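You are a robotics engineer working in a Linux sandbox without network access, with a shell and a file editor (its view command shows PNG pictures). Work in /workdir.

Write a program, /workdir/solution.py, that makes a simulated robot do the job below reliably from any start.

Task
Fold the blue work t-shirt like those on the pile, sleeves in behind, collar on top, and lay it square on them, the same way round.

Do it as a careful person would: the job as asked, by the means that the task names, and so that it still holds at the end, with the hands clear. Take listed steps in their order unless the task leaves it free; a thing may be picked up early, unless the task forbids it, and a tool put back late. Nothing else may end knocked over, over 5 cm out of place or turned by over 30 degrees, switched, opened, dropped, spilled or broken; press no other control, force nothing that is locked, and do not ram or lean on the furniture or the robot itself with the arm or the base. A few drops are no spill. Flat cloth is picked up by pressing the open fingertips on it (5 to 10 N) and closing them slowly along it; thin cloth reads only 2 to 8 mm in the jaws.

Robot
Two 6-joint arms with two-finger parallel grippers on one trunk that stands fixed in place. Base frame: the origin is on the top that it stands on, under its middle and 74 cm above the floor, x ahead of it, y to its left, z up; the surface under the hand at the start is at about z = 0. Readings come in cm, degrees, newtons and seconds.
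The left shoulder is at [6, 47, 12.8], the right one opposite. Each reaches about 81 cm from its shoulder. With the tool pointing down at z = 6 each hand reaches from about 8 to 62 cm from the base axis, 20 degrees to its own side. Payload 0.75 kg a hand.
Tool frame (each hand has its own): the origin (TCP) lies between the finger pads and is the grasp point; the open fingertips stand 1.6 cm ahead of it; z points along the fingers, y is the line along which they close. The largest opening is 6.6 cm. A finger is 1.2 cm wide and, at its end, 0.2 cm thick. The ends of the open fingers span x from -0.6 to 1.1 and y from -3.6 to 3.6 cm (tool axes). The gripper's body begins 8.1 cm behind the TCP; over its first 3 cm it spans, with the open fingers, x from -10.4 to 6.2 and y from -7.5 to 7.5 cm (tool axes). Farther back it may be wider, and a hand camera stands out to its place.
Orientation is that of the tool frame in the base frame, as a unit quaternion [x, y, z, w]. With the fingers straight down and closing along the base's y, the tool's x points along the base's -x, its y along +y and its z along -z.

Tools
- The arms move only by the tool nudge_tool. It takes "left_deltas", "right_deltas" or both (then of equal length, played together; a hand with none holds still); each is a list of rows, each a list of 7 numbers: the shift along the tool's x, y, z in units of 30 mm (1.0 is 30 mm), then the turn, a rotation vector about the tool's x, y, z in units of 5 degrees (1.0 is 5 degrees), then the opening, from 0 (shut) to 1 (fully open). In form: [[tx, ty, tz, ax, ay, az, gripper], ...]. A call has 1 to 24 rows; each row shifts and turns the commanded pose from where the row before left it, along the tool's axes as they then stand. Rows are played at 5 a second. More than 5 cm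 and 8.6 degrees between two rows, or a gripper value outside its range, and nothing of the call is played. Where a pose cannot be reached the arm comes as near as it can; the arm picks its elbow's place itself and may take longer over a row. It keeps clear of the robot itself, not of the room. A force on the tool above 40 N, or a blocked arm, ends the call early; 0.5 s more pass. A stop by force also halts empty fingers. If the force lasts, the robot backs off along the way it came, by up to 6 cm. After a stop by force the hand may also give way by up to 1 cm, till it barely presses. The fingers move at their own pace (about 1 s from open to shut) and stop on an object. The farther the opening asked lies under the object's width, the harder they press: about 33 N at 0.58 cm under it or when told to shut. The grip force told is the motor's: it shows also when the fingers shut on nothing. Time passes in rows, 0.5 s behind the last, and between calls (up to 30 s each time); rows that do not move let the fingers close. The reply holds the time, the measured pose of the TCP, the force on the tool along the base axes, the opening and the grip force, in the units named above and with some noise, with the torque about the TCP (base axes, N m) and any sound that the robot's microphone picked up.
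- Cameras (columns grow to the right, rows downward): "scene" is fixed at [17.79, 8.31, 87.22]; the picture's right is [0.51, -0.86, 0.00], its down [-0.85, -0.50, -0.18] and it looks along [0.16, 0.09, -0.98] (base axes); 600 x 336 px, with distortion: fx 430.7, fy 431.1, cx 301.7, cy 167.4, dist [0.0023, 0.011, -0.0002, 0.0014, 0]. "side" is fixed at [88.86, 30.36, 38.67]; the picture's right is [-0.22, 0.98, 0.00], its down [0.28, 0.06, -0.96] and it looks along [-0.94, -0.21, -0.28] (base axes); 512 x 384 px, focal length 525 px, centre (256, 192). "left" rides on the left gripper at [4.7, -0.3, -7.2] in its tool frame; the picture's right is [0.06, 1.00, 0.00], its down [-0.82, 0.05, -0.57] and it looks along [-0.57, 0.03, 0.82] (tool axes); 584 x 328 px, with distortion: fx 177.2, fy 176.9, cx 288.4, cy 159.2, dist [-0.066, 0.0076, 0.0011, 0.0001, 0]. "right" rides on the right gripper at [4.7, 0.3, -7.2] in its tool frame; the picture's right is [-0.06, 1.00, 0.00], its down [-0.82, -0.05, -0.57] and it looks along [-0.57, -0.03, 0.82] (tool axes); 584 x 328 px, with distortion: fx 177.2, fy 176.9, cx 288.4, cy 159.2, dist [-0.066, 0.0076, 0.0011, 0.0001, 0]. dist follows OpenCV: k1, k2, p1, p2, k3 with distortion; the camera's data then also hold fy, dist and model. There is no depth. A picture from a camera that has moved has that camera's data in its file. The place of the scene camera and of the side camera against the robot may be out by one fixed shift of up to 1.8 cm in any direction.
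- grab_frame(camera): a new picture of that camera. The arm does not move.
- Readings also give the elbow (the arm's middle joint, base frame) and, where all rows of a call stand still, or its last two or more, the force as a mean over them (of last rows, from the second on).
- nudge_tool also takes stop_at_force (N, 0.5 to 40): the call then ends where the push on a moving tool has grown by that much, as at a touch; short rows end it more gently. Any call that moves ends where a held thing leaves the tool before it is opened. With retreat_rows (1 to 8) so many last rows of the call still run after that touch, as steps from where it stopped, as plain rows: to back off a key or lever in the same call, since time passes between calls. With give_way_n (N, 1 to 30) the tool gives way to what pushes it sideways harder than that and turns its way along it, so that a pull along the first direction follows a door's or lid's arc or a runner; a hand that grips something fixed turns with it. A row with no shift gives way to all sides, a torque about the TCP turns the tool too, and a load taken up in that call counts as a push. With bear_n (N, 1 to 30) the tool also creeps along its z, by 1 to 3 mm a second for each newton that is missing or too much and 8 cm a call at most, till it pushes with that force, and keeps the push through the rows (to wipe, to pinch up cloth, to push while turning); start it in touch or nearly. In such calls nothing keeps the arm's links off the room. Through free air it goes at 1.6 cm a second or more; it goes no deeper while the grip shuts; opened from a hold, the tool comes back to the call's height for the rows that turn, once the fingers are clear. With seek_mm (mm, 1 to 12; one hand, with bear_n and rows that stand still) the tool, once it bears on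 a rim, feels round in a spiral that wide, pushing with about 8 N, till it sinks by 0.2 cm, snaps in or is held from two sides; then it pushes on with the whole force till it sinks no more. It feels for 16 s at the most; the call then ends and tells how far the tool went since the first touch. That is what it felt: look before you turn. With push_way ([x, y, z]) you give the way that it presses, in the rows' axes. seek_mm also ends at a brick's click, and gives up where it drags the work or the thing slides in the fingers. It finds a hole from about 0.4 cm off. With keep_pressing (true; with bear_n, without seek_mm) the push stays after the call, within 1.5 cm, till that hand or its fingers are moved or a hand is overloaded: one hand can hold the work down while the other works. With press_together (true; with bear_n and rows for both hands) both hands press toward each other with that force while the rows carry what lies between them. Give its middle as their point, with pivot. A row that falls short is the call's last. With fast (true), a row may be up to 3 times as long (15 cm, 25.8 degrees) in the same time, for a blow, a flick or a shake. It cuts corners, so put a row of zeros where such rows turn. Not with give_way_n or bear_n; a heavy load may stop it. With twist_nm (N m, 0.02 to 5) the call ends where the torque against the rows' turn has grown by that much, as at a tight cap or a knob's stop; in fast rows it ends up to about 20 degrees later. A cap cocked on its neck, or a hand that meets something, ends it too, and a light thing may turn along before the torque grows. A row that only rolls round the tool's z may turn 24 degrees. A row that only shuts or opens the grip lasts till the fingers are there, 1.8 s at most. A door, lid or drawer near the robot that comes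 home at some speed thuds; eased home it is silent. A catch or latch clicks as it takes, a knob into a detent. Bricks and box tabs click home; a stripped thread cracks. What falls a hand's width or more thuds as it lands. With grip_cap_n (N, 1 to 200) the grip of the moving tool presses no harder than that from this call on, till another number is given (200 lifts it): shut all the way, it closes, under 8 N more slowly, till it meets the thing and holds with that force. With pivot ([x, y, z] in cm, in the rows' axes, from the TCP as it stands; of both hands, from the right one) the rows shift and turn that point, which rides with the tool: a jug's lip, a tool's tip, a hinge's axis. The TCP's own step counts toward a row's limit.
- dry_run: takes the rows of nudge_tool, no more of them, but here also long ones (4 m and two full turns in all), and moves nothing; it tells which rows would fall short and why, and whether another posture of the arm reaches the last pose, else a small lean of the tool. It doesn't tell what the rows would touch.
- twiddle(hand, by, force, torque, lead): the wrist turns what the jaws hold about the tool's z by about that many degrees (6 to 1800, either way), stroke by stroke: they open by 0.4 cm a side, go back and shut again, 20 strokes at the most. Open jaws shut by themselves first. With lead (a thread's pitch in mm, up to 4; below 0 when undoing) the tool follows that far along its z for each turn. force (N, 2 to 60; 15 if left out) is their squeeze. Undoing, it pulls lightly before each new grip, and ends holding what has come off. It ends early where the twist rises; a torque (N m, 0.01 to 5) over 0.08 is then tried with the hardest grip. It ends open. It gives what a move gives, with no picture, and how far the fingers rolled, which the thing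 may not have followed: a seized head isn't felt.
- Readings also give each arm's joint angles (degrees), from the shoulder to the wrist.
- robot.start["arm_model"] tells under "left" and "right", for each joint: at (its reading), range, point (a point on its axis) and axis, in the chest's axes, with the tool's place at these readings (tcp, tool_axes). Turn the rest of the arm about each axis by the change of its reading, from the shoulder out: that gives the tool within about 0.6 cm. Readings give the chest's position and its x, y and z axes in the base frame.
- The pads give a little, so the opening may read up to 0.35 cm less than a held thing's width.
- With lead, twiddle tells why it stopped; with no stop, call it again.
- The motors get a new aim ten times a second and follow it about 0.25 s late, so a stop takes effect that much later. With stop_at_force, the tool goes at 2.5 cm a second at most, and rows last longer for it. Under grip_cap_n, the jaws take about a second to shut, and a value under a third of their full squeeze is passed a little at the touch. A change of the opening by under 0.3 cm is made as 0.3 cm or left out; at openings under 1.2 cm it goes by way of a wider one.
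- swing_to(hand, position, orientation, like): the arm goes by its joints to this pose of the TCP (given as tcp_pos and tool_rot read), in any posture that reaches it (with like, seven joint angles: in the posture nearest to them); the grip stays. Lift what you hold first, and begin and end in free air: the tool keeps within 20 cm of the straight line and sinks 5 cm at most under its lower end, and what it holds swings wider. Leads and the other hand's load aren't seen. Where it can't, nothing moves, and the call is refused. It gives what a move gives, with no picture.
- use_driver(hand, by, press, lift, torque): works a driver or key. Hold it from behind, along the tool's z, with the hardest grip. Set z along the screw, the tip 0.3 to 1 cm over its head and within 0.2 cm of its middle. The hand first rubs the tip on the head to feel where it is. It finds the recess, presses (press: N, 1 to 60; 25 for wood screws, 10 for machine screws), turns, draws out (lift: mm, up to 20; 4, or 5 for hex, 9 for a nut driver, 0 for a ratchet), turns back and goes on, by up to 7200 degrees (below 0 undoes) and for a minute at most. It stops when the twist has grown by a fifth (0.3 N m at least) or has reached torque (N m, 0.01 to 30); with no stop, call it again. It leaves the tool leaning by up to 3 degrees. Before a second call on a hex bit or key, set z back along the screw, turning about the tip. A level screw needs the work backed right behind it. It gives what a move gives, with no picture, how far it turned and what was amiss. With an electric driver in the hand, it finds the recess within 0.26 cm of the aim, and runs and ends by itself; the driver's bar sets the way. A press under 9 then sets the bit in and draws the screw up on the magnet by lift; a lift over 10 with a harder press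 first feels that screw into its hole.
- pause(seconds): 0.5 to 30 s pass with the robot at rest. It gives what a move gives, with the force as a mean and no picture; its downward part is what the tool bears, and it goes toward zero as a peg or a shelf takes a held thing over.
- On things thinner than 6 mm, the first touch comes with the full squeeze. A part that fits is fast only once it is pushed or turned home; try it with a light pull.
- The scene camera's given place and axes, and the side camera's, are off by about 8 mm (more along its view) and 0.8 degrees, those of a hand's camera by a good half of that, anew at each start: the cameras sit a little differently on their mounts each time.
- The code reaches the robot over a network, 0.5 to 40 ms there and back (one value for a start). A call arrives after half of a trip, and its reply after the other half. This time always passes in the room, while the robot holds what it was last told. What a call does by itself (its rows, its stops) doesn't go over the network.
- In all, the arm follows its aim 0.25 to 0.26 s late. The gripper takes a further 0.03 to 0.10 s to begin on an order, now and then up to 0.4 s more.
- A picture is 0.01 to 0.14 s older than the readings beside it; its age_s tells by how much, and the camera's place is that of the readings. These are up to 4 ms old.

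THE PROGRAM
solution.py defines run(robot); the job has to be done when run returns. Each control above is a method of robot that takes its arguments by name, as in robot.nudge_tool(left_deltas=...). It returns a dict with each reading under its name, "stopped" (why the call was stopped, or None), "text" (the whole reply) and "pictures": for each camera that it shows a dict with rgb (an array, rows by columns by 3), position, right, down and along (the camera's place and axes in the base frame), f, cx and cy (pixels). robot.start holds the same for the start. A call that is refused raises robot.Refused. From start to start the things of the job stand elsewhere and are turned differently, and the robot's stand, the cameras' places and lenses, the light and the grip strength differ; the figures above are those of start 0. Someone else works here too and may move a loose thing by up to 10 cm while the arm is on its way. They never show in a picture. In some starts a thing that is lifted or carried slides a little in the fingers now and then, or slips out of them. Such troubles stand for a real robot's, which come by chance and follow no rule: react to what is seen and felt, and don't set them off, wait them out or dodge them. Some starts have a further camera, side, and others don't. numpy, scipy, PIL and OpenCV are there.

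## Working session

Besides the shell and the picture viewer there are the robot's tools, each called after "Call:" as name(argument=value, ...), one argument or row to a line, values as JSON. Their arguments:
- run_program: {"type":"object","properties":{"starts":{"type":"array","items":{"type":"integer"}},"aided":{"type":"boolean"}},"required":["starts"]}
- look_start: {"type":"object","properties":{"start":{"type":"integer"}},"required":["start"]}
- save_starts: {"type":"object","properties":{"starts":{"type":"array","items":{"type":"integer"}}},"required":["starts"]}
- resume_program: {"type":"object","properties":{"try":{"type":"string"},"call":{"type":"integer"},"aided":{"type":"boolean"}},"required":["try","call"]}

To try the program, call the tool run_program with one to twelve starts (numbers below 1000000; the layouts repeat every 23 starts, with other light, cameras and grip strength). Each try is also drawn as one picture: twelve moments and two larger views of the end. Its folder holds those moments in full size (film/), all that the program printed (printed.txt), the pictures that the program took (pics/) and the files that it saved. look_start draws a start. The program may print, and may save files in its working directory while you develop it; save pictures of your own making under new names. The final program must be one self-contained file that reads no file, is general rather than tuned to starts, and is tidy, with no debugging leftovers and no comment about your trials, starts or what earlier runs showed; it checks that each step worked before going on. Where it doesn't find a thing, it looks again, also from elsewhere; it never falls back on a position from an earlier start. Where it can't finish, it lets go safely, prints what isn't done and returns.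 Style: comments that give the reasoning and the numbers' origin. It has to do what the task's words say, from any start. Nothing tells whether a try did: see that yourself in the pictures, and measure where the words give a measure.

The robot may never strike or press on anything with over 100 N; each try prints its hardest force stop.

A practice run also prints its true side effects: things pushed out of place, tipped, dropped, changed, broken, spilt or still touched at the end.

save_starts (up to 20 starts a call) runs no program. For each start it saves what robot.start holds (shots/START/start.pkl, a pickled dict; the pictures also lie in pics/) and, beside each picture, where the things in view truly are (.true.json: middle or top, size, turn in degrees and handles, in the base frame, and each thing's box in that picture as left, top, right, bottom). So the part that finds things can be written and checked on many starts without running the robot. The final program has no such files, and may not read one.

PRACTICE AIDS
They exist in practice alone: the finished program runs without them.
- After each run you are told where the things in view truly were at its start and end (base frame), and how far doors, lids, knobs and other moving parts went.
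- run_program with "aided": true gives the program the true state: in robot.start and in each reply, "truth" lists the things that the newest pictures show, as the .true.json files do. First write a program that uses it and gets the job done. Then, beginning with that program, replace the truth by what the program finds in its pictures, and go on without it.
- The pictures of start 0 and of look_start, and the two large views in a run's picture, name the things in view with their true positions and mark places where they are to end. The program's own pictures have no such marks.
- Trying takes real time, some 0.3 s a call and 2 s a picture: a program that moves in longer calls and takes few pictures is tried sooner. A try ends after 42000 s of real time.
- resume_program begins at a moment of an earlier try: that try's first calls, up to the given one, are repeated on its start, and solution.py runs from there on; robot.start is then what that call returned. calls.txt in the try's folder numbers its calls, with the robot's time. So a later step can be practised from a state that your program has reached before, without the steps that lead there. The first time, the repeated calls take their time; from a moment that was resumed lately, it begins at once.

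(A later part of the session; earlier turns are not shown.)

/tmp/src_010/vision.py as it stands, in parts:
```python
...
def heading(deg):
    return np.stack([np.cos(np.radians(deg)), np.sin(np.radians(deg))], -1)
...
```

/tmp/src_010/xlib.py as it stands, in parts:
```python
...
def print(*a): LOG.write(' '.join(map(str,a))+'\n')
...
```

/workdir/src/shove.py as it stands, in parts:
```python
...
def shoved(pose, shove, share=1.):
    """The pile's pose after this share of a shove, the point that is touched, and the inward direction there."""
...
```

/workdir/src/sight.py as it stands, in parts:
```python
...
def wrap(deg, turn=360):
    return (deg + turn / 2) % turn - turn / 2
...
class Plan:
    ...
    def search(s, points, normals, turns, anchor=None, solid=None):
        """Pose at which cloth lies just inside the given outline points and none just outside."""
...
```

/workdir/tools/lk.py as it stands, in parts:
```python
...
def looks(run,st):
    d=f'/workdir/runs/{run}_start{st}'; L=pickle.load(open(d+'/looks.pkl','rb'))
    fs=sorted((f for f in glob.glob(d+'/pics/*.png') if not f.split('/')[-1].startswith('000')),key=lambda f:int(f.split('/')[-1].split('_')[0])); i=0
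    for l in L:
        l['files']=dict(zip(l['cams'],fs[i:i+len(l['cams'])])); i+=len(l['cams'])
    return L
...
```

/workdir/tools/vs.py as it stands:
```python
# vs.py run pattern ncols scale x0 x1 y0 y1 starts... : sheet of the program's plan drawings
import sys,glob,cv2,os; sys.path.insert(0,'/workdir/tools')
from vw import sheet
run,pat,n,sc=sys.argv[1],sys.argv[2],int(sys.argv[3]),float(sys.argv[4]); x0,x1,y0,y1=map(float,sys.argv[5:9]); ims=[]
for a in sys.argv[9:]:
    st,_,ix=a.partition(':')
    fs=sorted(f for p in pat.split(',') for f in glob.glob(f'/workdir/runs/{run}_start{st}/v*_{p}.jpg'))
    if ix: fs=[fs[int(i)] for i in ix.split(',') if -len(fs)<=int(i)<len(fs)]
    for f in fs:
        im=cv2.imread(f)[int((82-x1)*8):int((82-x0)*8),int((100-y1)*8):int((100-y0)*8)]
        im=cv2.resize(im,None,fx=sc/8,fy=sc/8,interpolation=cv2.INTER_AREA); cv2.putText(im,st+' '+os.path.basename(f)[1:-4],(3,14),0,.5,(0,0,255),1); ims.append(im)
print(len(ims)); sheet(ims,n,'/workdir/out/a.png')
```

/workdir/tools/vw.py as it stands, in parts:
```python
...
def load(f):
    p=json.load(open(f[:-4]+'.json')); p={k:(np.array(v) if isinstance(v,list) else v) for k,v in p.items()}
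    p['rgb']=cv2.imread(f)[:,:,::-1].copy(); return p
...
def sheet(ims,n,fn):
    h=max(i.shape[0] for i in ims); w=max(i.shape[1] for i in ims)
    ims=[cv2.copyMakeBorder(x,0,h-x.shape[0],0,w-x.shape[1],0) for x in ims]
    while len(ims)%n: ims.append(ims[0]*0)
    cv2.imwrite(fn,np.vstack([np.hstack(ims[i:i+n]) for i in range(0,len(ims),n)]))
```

```bash
cd /workdir; ls runs/020_start12/film runs/020_start12 | head -40; python3 - <<'EOF'
import sys,glob,cv2,numpy as np; sys.path.insert(0,'/workdir/tools')
from vw import sheet
from lk import looks
ims=[]
for st,ks in (('12',[8,9,10,11,12,13]),('2',[8,9,10,11,12])):
    L=looks('020',st)
    for k in ks:
        for c in ('right',):
            im=cv2.imread(L[k]['files'][c]); im=np.clip(im*(220/np.percentile(im,97)),0,255).astype(np.uint8)[:, 80:500]; im=cv2.resize(im,None,fx=1.15,fy=1.15); cv2.putText(im,f'{st} {k}',(3,14),0,.5,(0,0,255),1); ims.append(im)
sheet(ims,4,'/workdir/out/a.png')
EOF
```

```text
runs/020_start12:
calls.txt
film
film.png
log.txt
looks.pkl
pics
printed.txt
solution.py
v03_heap.jpg
v04_tail.jpg
v05_lobe1.jpg
v05_lobe2.jpg
v06_laid.jpg
v06_tuck.jpg
v08_doubled.jpg
v13_doubled.jpg
v13_ready.jpg
v17_done.jpg
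v22_done.jpg

runs/020_start12/film:
00_0s.png
01_20s.png
02_42s.png
03_59s.png
04_80s.png
05_93s.png
06_107s.png
07_128s.png
08_151s.png
09_169s.png
10_186s.png
11_203s.png
```

View /workdir/out/a.png

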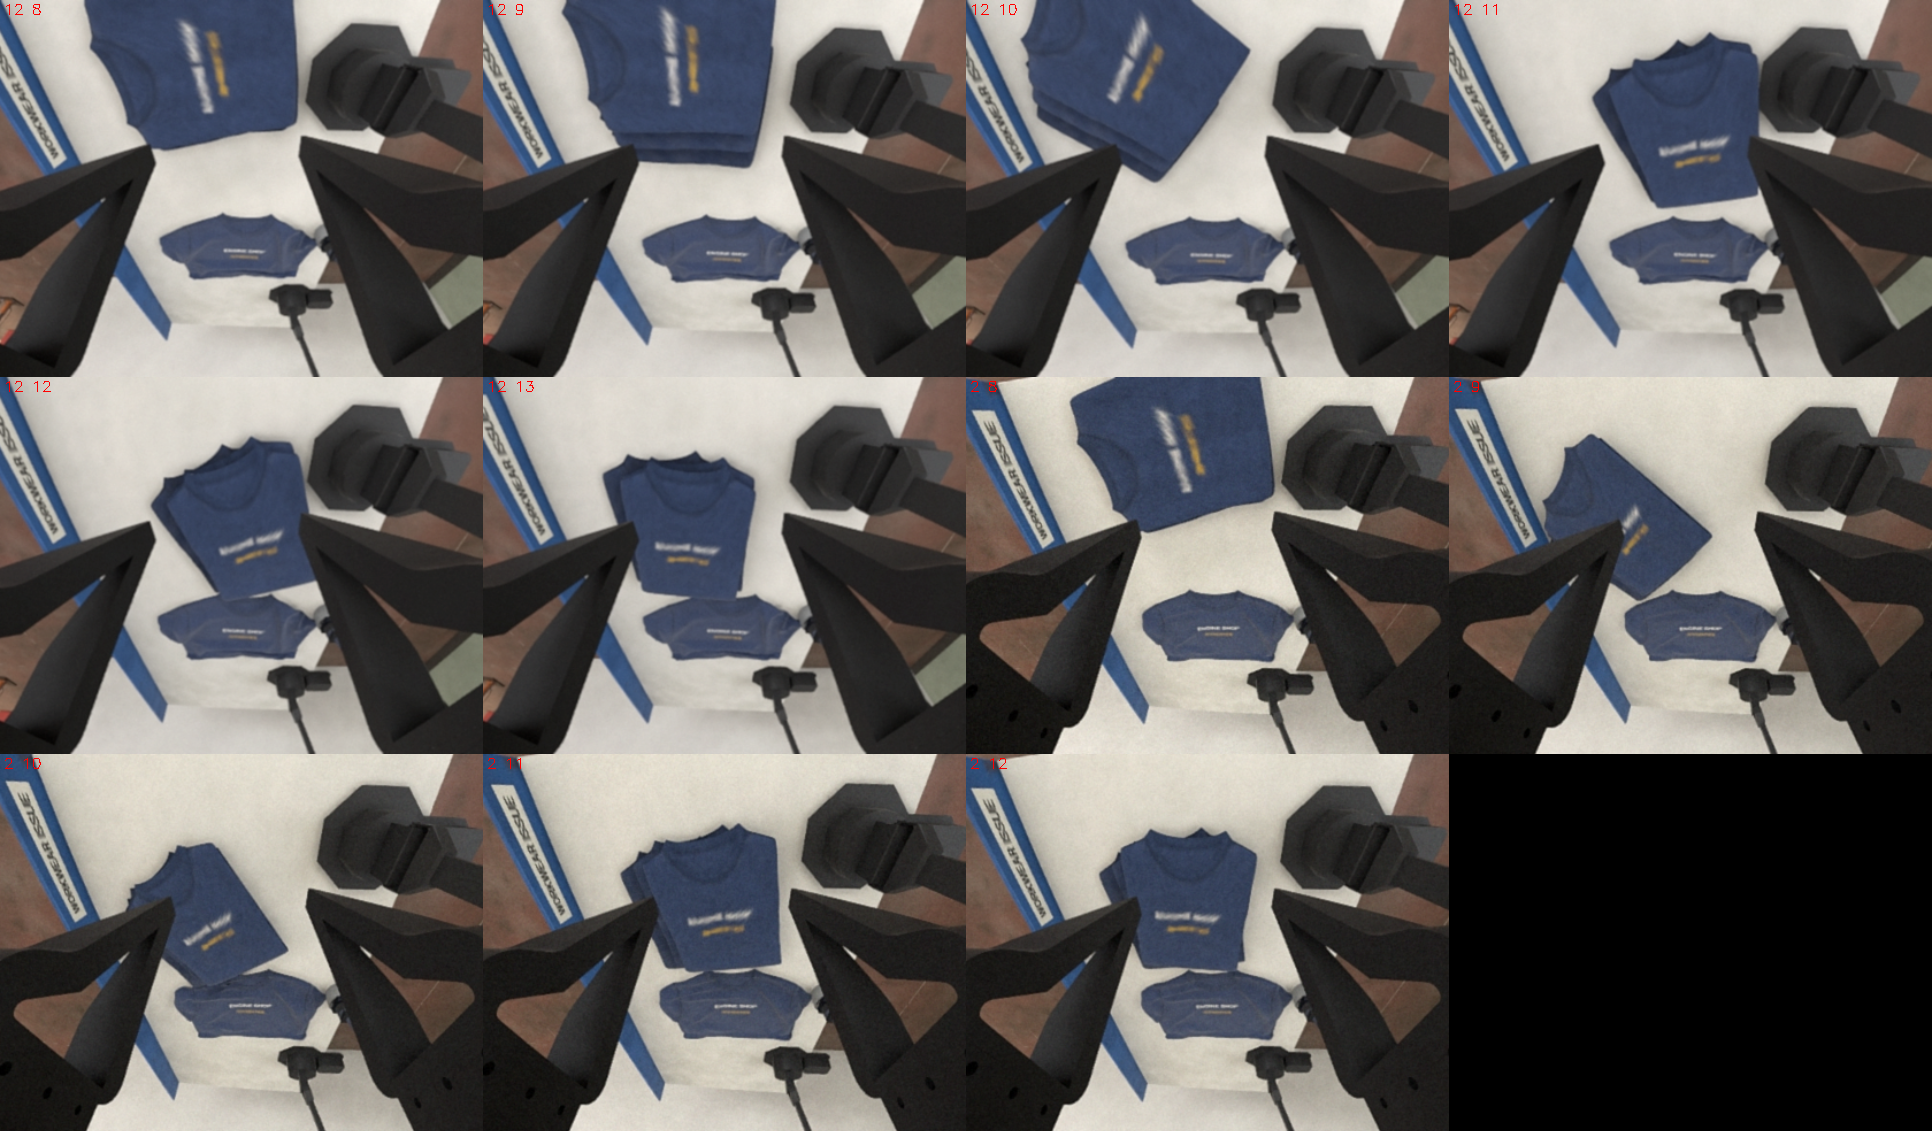

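```bash
cd /workdir; python3 - <<'EOF'
import cv2,numpy as np
ims=[]
for f in ('05_93s','06_107s','07_128s'):
    im=cv2.imread(f'runs/020_start12/film/{f}.png'); print(im.shape); H,W=im.shape[:2]
    im=im[:,int(.6*W):]; im=np.clip(im*(230/np.percentile(im,97)),0,255).astype(np.uint8); ims.append(cv2.resize(im,None,fx=2.4,fy=2.4,interpolation=cv2.INTER_CUBIC))
cv2.imwrite('out/a.png',np.hstack(ims))
EOF
grep -n "10[4-9]\.\|110\." runs/020_start12/calls.txt | cut -c1-200
```

```text
(400, 640, 3)
(400, 640, 3)
(400, 640, 3)
60:60 107.5 s nudge_tool
61:61 108.5 s nudge_tool
62:62 110.3 s nudge_tool
63:63 110.3 s grab_frame
64:64 110.3 s grab_frame
65:65 110.4 s grab_frame
```

View /workdir/out/a.png

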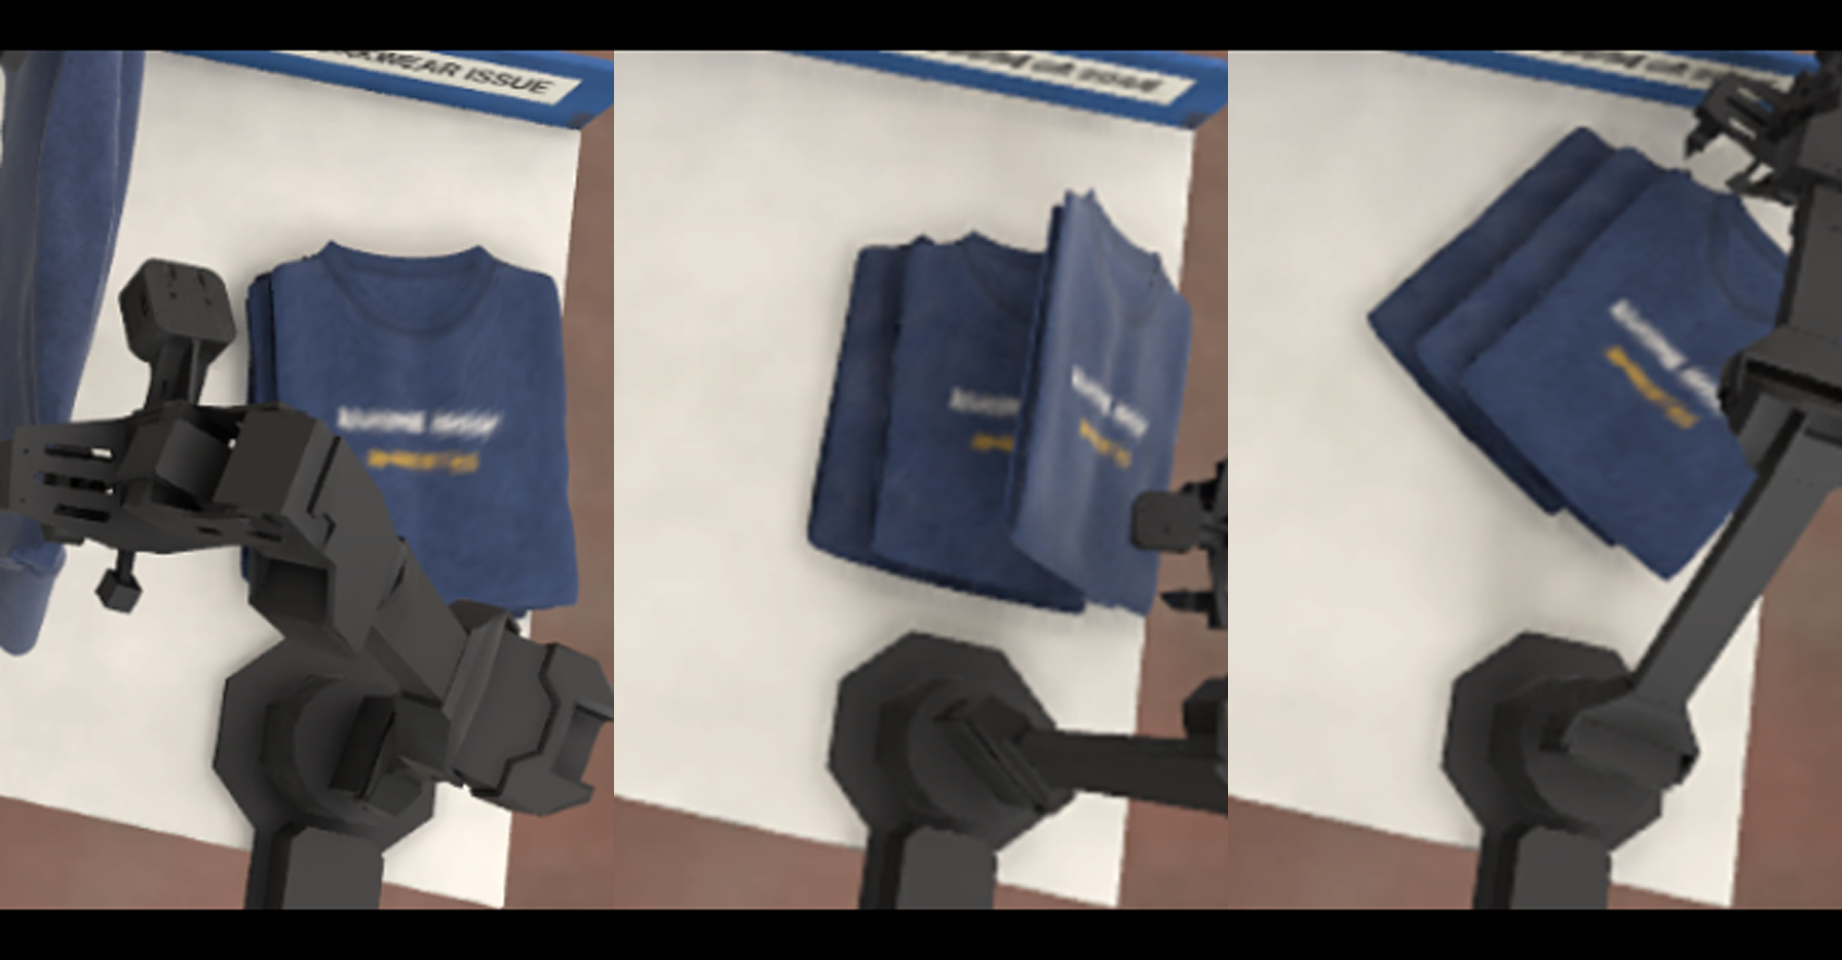

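```bash
cd /workdir; sed -n '1,/doubled/p' runs/020_start12/log.txt | grep "truth\|# pile\|shove\|# [0-9]* [a-z]" | sed -E "s/# truth.*\} /   truth top /" | cut -c1-110; python3 - <<'EOF'
import sys,glob,cv2,numpy as np; sys.path.insert(0,'/workdir/tools')
from vw import sheet
from lk import looks
ims=[]
L=looks('020','12')
for k in (1,2,3,4,5,6,7,8):
    im=cv2.imread(L[k]['files']['scene']); im=np.clip(im*(230/np.percentile(im,97)),0,255).astype(np.uint8)[20:300, 290:600]; im=cv2.resize(im,None,fx=1.5,fy=1.5,interpolation=cv2.INTER_CUBIC); cv2.putText(im,f'{k} {L[k]["tag"]}',(3,14),0,.5,(0,0,255),1); ims.append(im)
sheet(ims,4,'/workdir/out/a.png')
EOF
```

```text
     truth top None None
     truth top None None
  # shove [26.8, 13.3, -87.9] [1.0, -2.0, 9.0, 12.0] P goal [39.0, 47.2, -90.0]
     truth top None None
  # pile [38.9, 14.3, -93.0] wanted [38.7, 15.2, -91.3] 1.0
  # shove [38.9, 14.3, -93.0] [2.0, 0.0, 0.0, 32.0] P goal [39.0, 47.2, -90.0]
     truth top [41.5, -47.3, 4.9] -86.0
  # pile [40.3, 46.8, -90.9] wanted [40.5, 46.2, -93.0] 1.0
  # 3 heap {} area 417 dots [[26.4, 16.0], [13.4, 22.2]]
     truth top [41.5, -47.3, 4.9] -86.0
  # 4 tail {} area 888 dots [[25.0, -10.2]]
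     truth top [41.5, -47.3, 4.9] -86.0
  # 5 lobe1 {'pose': [40.63, 16.15, 49.52], 'share': 1.72, 'collar': 0.8, 'shoulder': 0.92, 'd': 8.07} area 17
  # 5 lobe2 {'pose': [48.0, 27.0, 32.24], 'share': 0.0, 'collar': 0.8, 'shoulder': 0.17, 'd': 8.12} area 1770 
     truth top [38.5, -49.6, 4.9] -81.0
  # 6 laid {'hem': [29.13, 30.96, -1.6], 'top': [27.07, 31.66, 5.62], 'shares': [1.0, 1.0], 'ink': [-0.54, -16
  # 6 tuck {} area 2846 dots [[10.7, -4.8], [50.2, -5.9]]
     truth top None None
  # 7 hang
     truth top [38.5, -49.6, 4.9] -81.0
  # 8 doubled {'pose': [28.14, 8.11, 0.11], 'raw': [30.55, 7.31, -5.7], 'top': [28.14, 8.11, 1.82], 'share': 0
```

View /workdir/out/a.png

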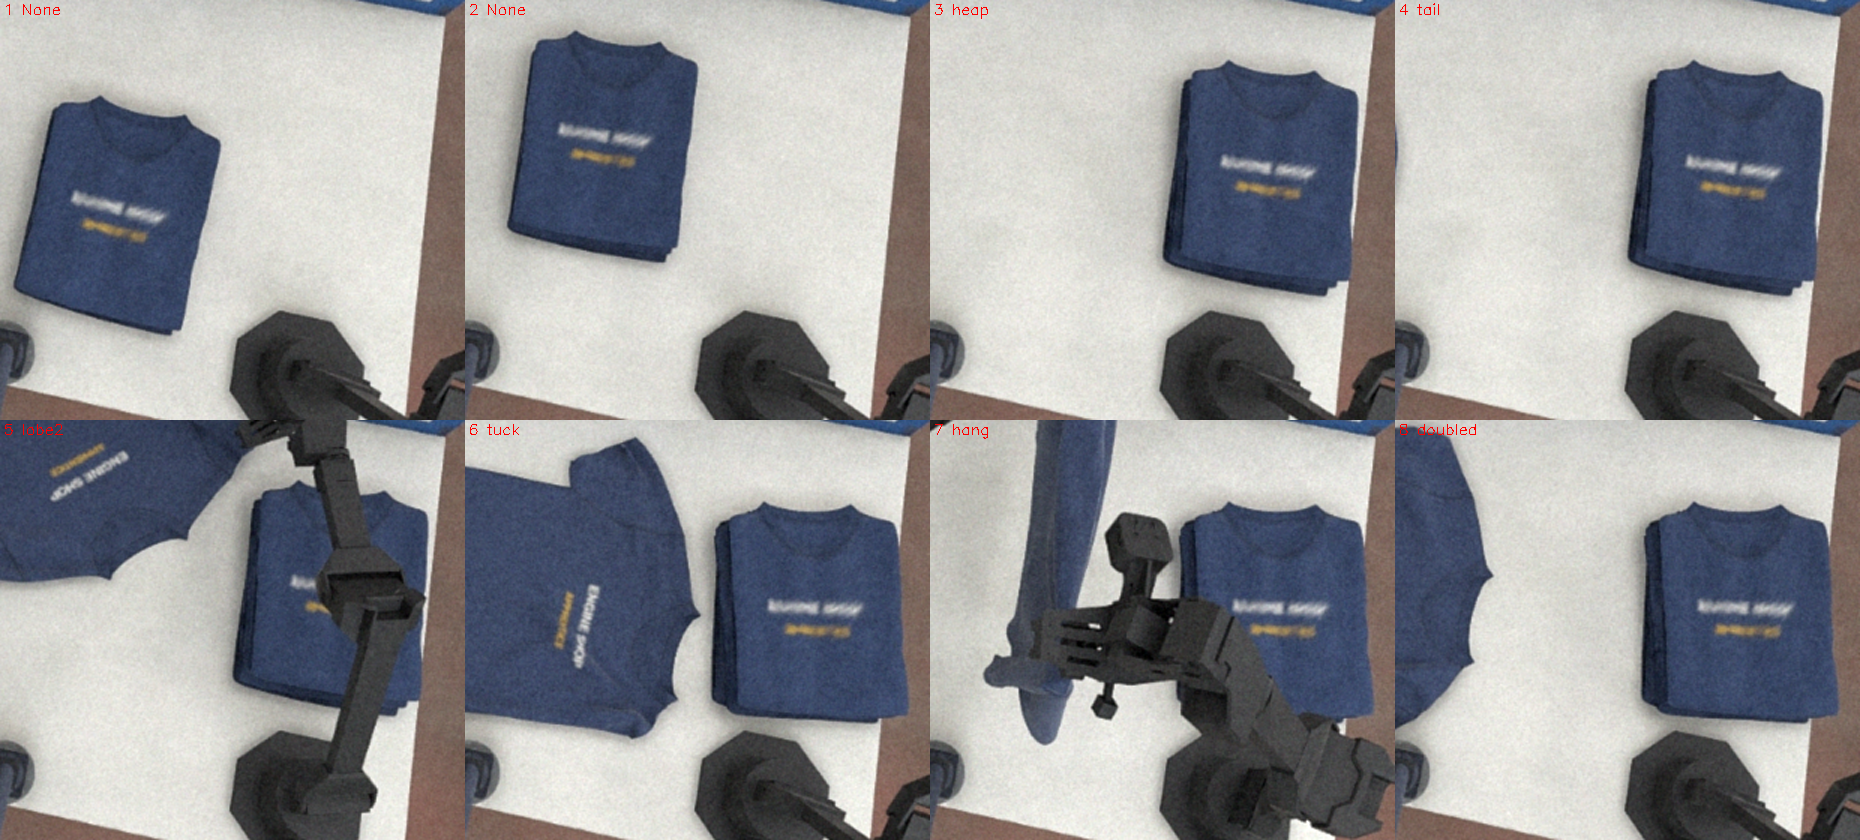

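```bash
cd /workdir; cat > tools/fitpush.py <<'EOF'
import sys,re,glob,ast,os; sys.path[:0]=['/workdir/src']; os.chdir('/tmp/mock_start1')
from shove import *
D=[]
for f in sorted(sum([glob.glob(f'/workdir/runs/{r}_start*/log.txt') for r in sys.argv[1:]],[])):
    cur=None
    for l in open(f):
        if m:=re.search(r'# shove (\[.*?\]) (\[.*?\])',l): cur=[np.array(ast.literal_eval(x)) for x in m.groups()]; bad=False
        elif l.startswith('STOPPED push'): bad=True
        elif (m:=re.search(r'# pile (\[.*?\]) wanted',l)) and cur and not bad and '020_start12' not in f: D.append((*cur,np.array(ast.literal_eval(m[1]))))
S,H,E=map(np.array,zip(*D)); W=shoved(S,H)[0]
inw=S[:,2]+90*H[:,0]; d=E-W; al=(d[:,:2]*heading(inw)).sum(1); sd=(d[:,:2]*heading(inw+90)).sum(1); dy=wrap(d[:,2]); turn=wrap(W[:,2]-S[:,2])
print(len(D),'rms',np.sqrt([np.mean(al**2),np.mean(sd**2),np.mean(dy**2)]).round(2))
for face in range(4):
    k=H[:,0]==face; print(face,k.sum(),'along',np.median(al[k]).round(2),'side',np.median(sd[k]).round(2),'yaw',np.median(dy[k]).round(1), 'yaw/len',np.median(dy[k]/H[k,3]).round(2))
X=np.c_[np.ones(len(D)),H[:,1],H[:,2],H[:,3],H[:,1]*H[:,3],H[:,2]*H[:,3],turn]
for n,y in(('along',al),('side',sd),('yaw',dy)):
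    c=least_squares(lambda c:X@c-y,np.zeros(7),loss='soft_l1').x; print(n,c.round(4),np.sqrt(np.mean((X@c-y)**2)).round(2),np.median(abs(X@c-y)).round(2))
for lo,hi in((0,5),(5,11),(11,21),(21,50)):
    k=(H[:,3]>lo)&(H[:,3]<=hi); print(lo,hi,k.sum(),np.sqrt([np.mean(al[k]**2),np.mean(sd[k]**2),np.mean(dy[k]**2)]).round(2))
for sk in(-18,-9,0,9,18):
    k=H[:,2]==sk; print(sk,k.sum(),np.median(al[k]).round(2),np.median(sd[k]).round(2),np.median(dy[k]).round(2),np.sqrt([np.mean(sd[k]**2),np.mean(dy[k]**2)]).round(2))
EOF
python3 tools/fitpush.py 018 019 020; grep -h "# ink" runs/0{19,20}_start*/log.txt | awk '{printf "%d/%d ",$3,$4}'; cat tools/tsh.py; cat src/xp.py; python3 - <<'EOF'
import pickle
L=pickle.load(open('/workdir/runs/020_start12/looks.pkl','rb')); print(L[17]['truth'])
EOF
```

```text
147 rms [1.35 1.33 3.87]
0 54 along 0.17 side -0.4 yaw -0.2 yaw/len -0.02
1 22 along -0.5 side -0.55 yaw -0.9 yaw/len -0.07
2 54 along 0.14 side 0.19 yaw -0.2 yaw/len -0.03
3 17 along 1.32 side -0.08 yaw -1.5 yaw/len -0.12
along [ 0.1834  0.0409  0.0004 -0.0055 -0.0229 -0.0064 -0.0603] 1.29 0.78
side [ 0.2307  0.0145 -0.052  -0.024   0.001   0.0015  0.0248] 1.02 0.43
yaw [ 0.1303  0.0612  0.0049 -0.0372 -0.0458 -0.0097 -0.1227] 3.78 1.97
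0 5 30 [0.95 0.93 2.9 ]
5 11 32 [1.16 1.12 2.62]
11 21 61 [1.21 1.55 4.07]
21 50 24 [2.12 1.41 5.48]
-18 31 0.57 1.18 -0.53 [1.8  3.81]
-9 22 0.17 -0.08 -1.1 [1.04 3.03]
0 23 0.12 0.02 0.1 [0.79 3.76]
9 35 0.12 -0.6 0.09 [1.23 3.44]
18 36 0.05 -0.83 -0.47 [1.39 4.75]
26/11 26/13 12/3 13/3 26/10 27/12 26/9 19/6 18/6 26/10 26/13 19/11 15/6 15/6 26/10 23/11 23/12 25/12 26/13 26/13 25/11 26/15 26/13 26/12 21/0 25/11 26/12 27/12 26/11 26/11 27/9 27/10 25/12 0/0 20/12 13/3 13/3 import sys,os,json,time; sys.path[:0]=['/workdir/src']; os.makedirs('/tmp/mock_start1',exist_ok=True); os.chdir('/tmp/mock_start1')
from shove import *
rng=np.random.default_rng(0)
def move(p,goal,slack,cloth,lean,table):
    out=[]
    for _ in range(7):
        if misfit(p,goal,slack)<1: break
        sh,h=plan_shove(p,goal,slack,table,cloth,lean)
        if sh is None and misfit(p,goal,slack)>1.6: out.append('!'); sh,h=plan_shove(p,goal,slack,table+5,cloth[:0],lean/2)
        if sh is None: out.append('none'); break
        p=shoved(p,sh+[0,rng.normal(0,.4),rng.normal(0,2),rng.normal(0,.6)])[0]; out.append(h+str(int(sh[0]))+':'+str(int(sh[3])))
    return p,' '.join(out)+f' ={misfit(p,goal,slack):.1f}'
t0=time.time()
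import glob,re
TB={}
for f in sorted(glob.glob('/workdir/runs/0*/log.txt')):
    m=re.search(r'# table (\[[^]]*\])',open(f).read())
    if m:
        t=eval(m[1],{'nan':np.nan}); k=int(f.split('start')[-1].split('/')[0])%23
        if k not in TB or not np.isnan(t[2]): TB[k]=t
print({k:(v[0],v[2]) for k,v in sorted(TB.items())})
for k in range(23): TB.setdefault(k,[59.5,0,69.5,0])
for st in range(0,23,int(sys.argv[1])):
    T=json.load(open(f'/workdir/shots/{st}/pics/000_scene.true.json'))['things']
    try: pl=[t for t in T if t['name'].startswith('folded')][0]; tee=[t for t in T if t['name'].startswith('blue')][0]
    except IndexError: continue
    B=st in(2,3,12,14,18,19); y=pl['yaw']%180
    home=np.array([*pl['centre'][:2],y-180*B]); cl=np.array(tee['corners'])[:,:2]
    if home[1]<0: home=mirrored(home); cl=cl*[1,-1]
    table=np.array([73,5,64.6,np.nan]) if B else np.array([TB[st][0],np.nan,TB[st][2],np.nan])
    p,a=(home,'') if home[1]>49 else move(home,np.array([39,min(54,np.nan_to_num(table[2],nan=99)-17.7),90*np.sign(home[2])]),[5,2.5,12],cl,0,table)
    line=f'{st} {np.round(home)} park[{a}]'
    for c,yy in((180,15),(0,23)):
        cloth=np.array([[x,yy-22.5] for x in range(12,62,6)])
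        q,b=move(p,np.array([36.5,yy,c]),[3.5,2.5,10],cloth,0,table); q,d=move(q,home,[3.2,3.2,18],np.zeros((0,2)),22,table); line+=f' in{c}[{b}] home[{d}]'
    print(line,flush=True)
print(time.time()-t0)
from job import *
def run(robot):
    job = Job(robot); a = job.arms
    views = job.survey()
    if job.home[1] < 0: job.mirror(views)
    plan = Plan(views, job.table, pile=job.pile, hanging=True)
    c = GRID[plan.cloth]
    if c[:, 1].max() > -3 and job.home[1] > 45:
        p = c[c[:, 1].argmin()] + [0, 5]
        a.pinch({N: (*p, 90)}, above=16)
        a.go({N: [None, None, 20]}, {N: [34, -45, 20]}, {N: [34, -45, 10]}); a.release([N])
        views = job.views()
    up = ST % 2
    goal = np.array([37.5, 23 if up else 17, 0 if up else 180])
    try:
        views = job.slide_pile(goal, [3.5, 2.5, 10], views)
        pose = np.array([36., 1.5, 0]) if up else np.array([36., -43.6, 180])
        way = {}
        for h, p in job.side_line(pose, 36.3).items():
            twist, pitch = stance(h, np.array([*p, 1]), pose[2], 8)
            way[h] = [*p, 14, twist, 0, *pitch * heading(twist)]
        a.go(way)
        job.lay_on_pile(pose, np.r_[spot(job.pile, 0, -FOLDED_LENGTH / 2), job.pile[2]])
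    except Stopped as why:
        log('STOPPED', why)
        a.go({h: [None, None, 30, None, 1, 0, 0] for h in BOTH})
    views = job.views()
    job.slide_pile(job.home, [3, 3, 15], views, loaded=True)
{'tee': {'name': 'blue work t-shirt', 'centre': [39.6, -27.3, 7.5], 'corners': [[52.2, -12.2, 7.8], [26.7, -12.1, 7.2], [25.1, -42.8, 6.6], [52.5, -45.7, 6.5]], 'top_z': 11.0, 'own_corners': [[36.1, -36.8, 6.2], [29.0, -40.5, 7.3], [38.5, -31.9, 7.7], [35.4, -33.8, 6.0]], 'lies_open': 0.28, 'neck': [39.5, -46.1, 6.1]}, 'pile': {'name': 'folded blue t-shirt', 'centre': [38.9, -28.9, 4.9], 'size': [28.6, 37.2, 2.0], 'yaw': 175.0, 'tilt': 0, 'foot_top_z': [3.9, 5.9]}}
```

```bash
cd /workdir; python3 tools/vs.py 020 lobe1 4 4.6 5 72 -55 45 0 2 3 8 12 14; cp out/a.png out/b.png; python3 tools/vs.py 019 lobe1 4 4.6 5 72 -55 45 16 4:0; python3 -c "
import cv2,numpy as np
a,b=cv2.imread('/workdir/out/b.png'),cv2.imread('/workdir/out/a.png'); w=max(a.shape[1],b.shape[1])
cv2.imwrite('/workdir/out/a.png',np.vstack([np.pad(i,((0,0),(0,w-i.shape[1]),(0,0))) for i in (a,b)]))"
```

```text
7
4
```

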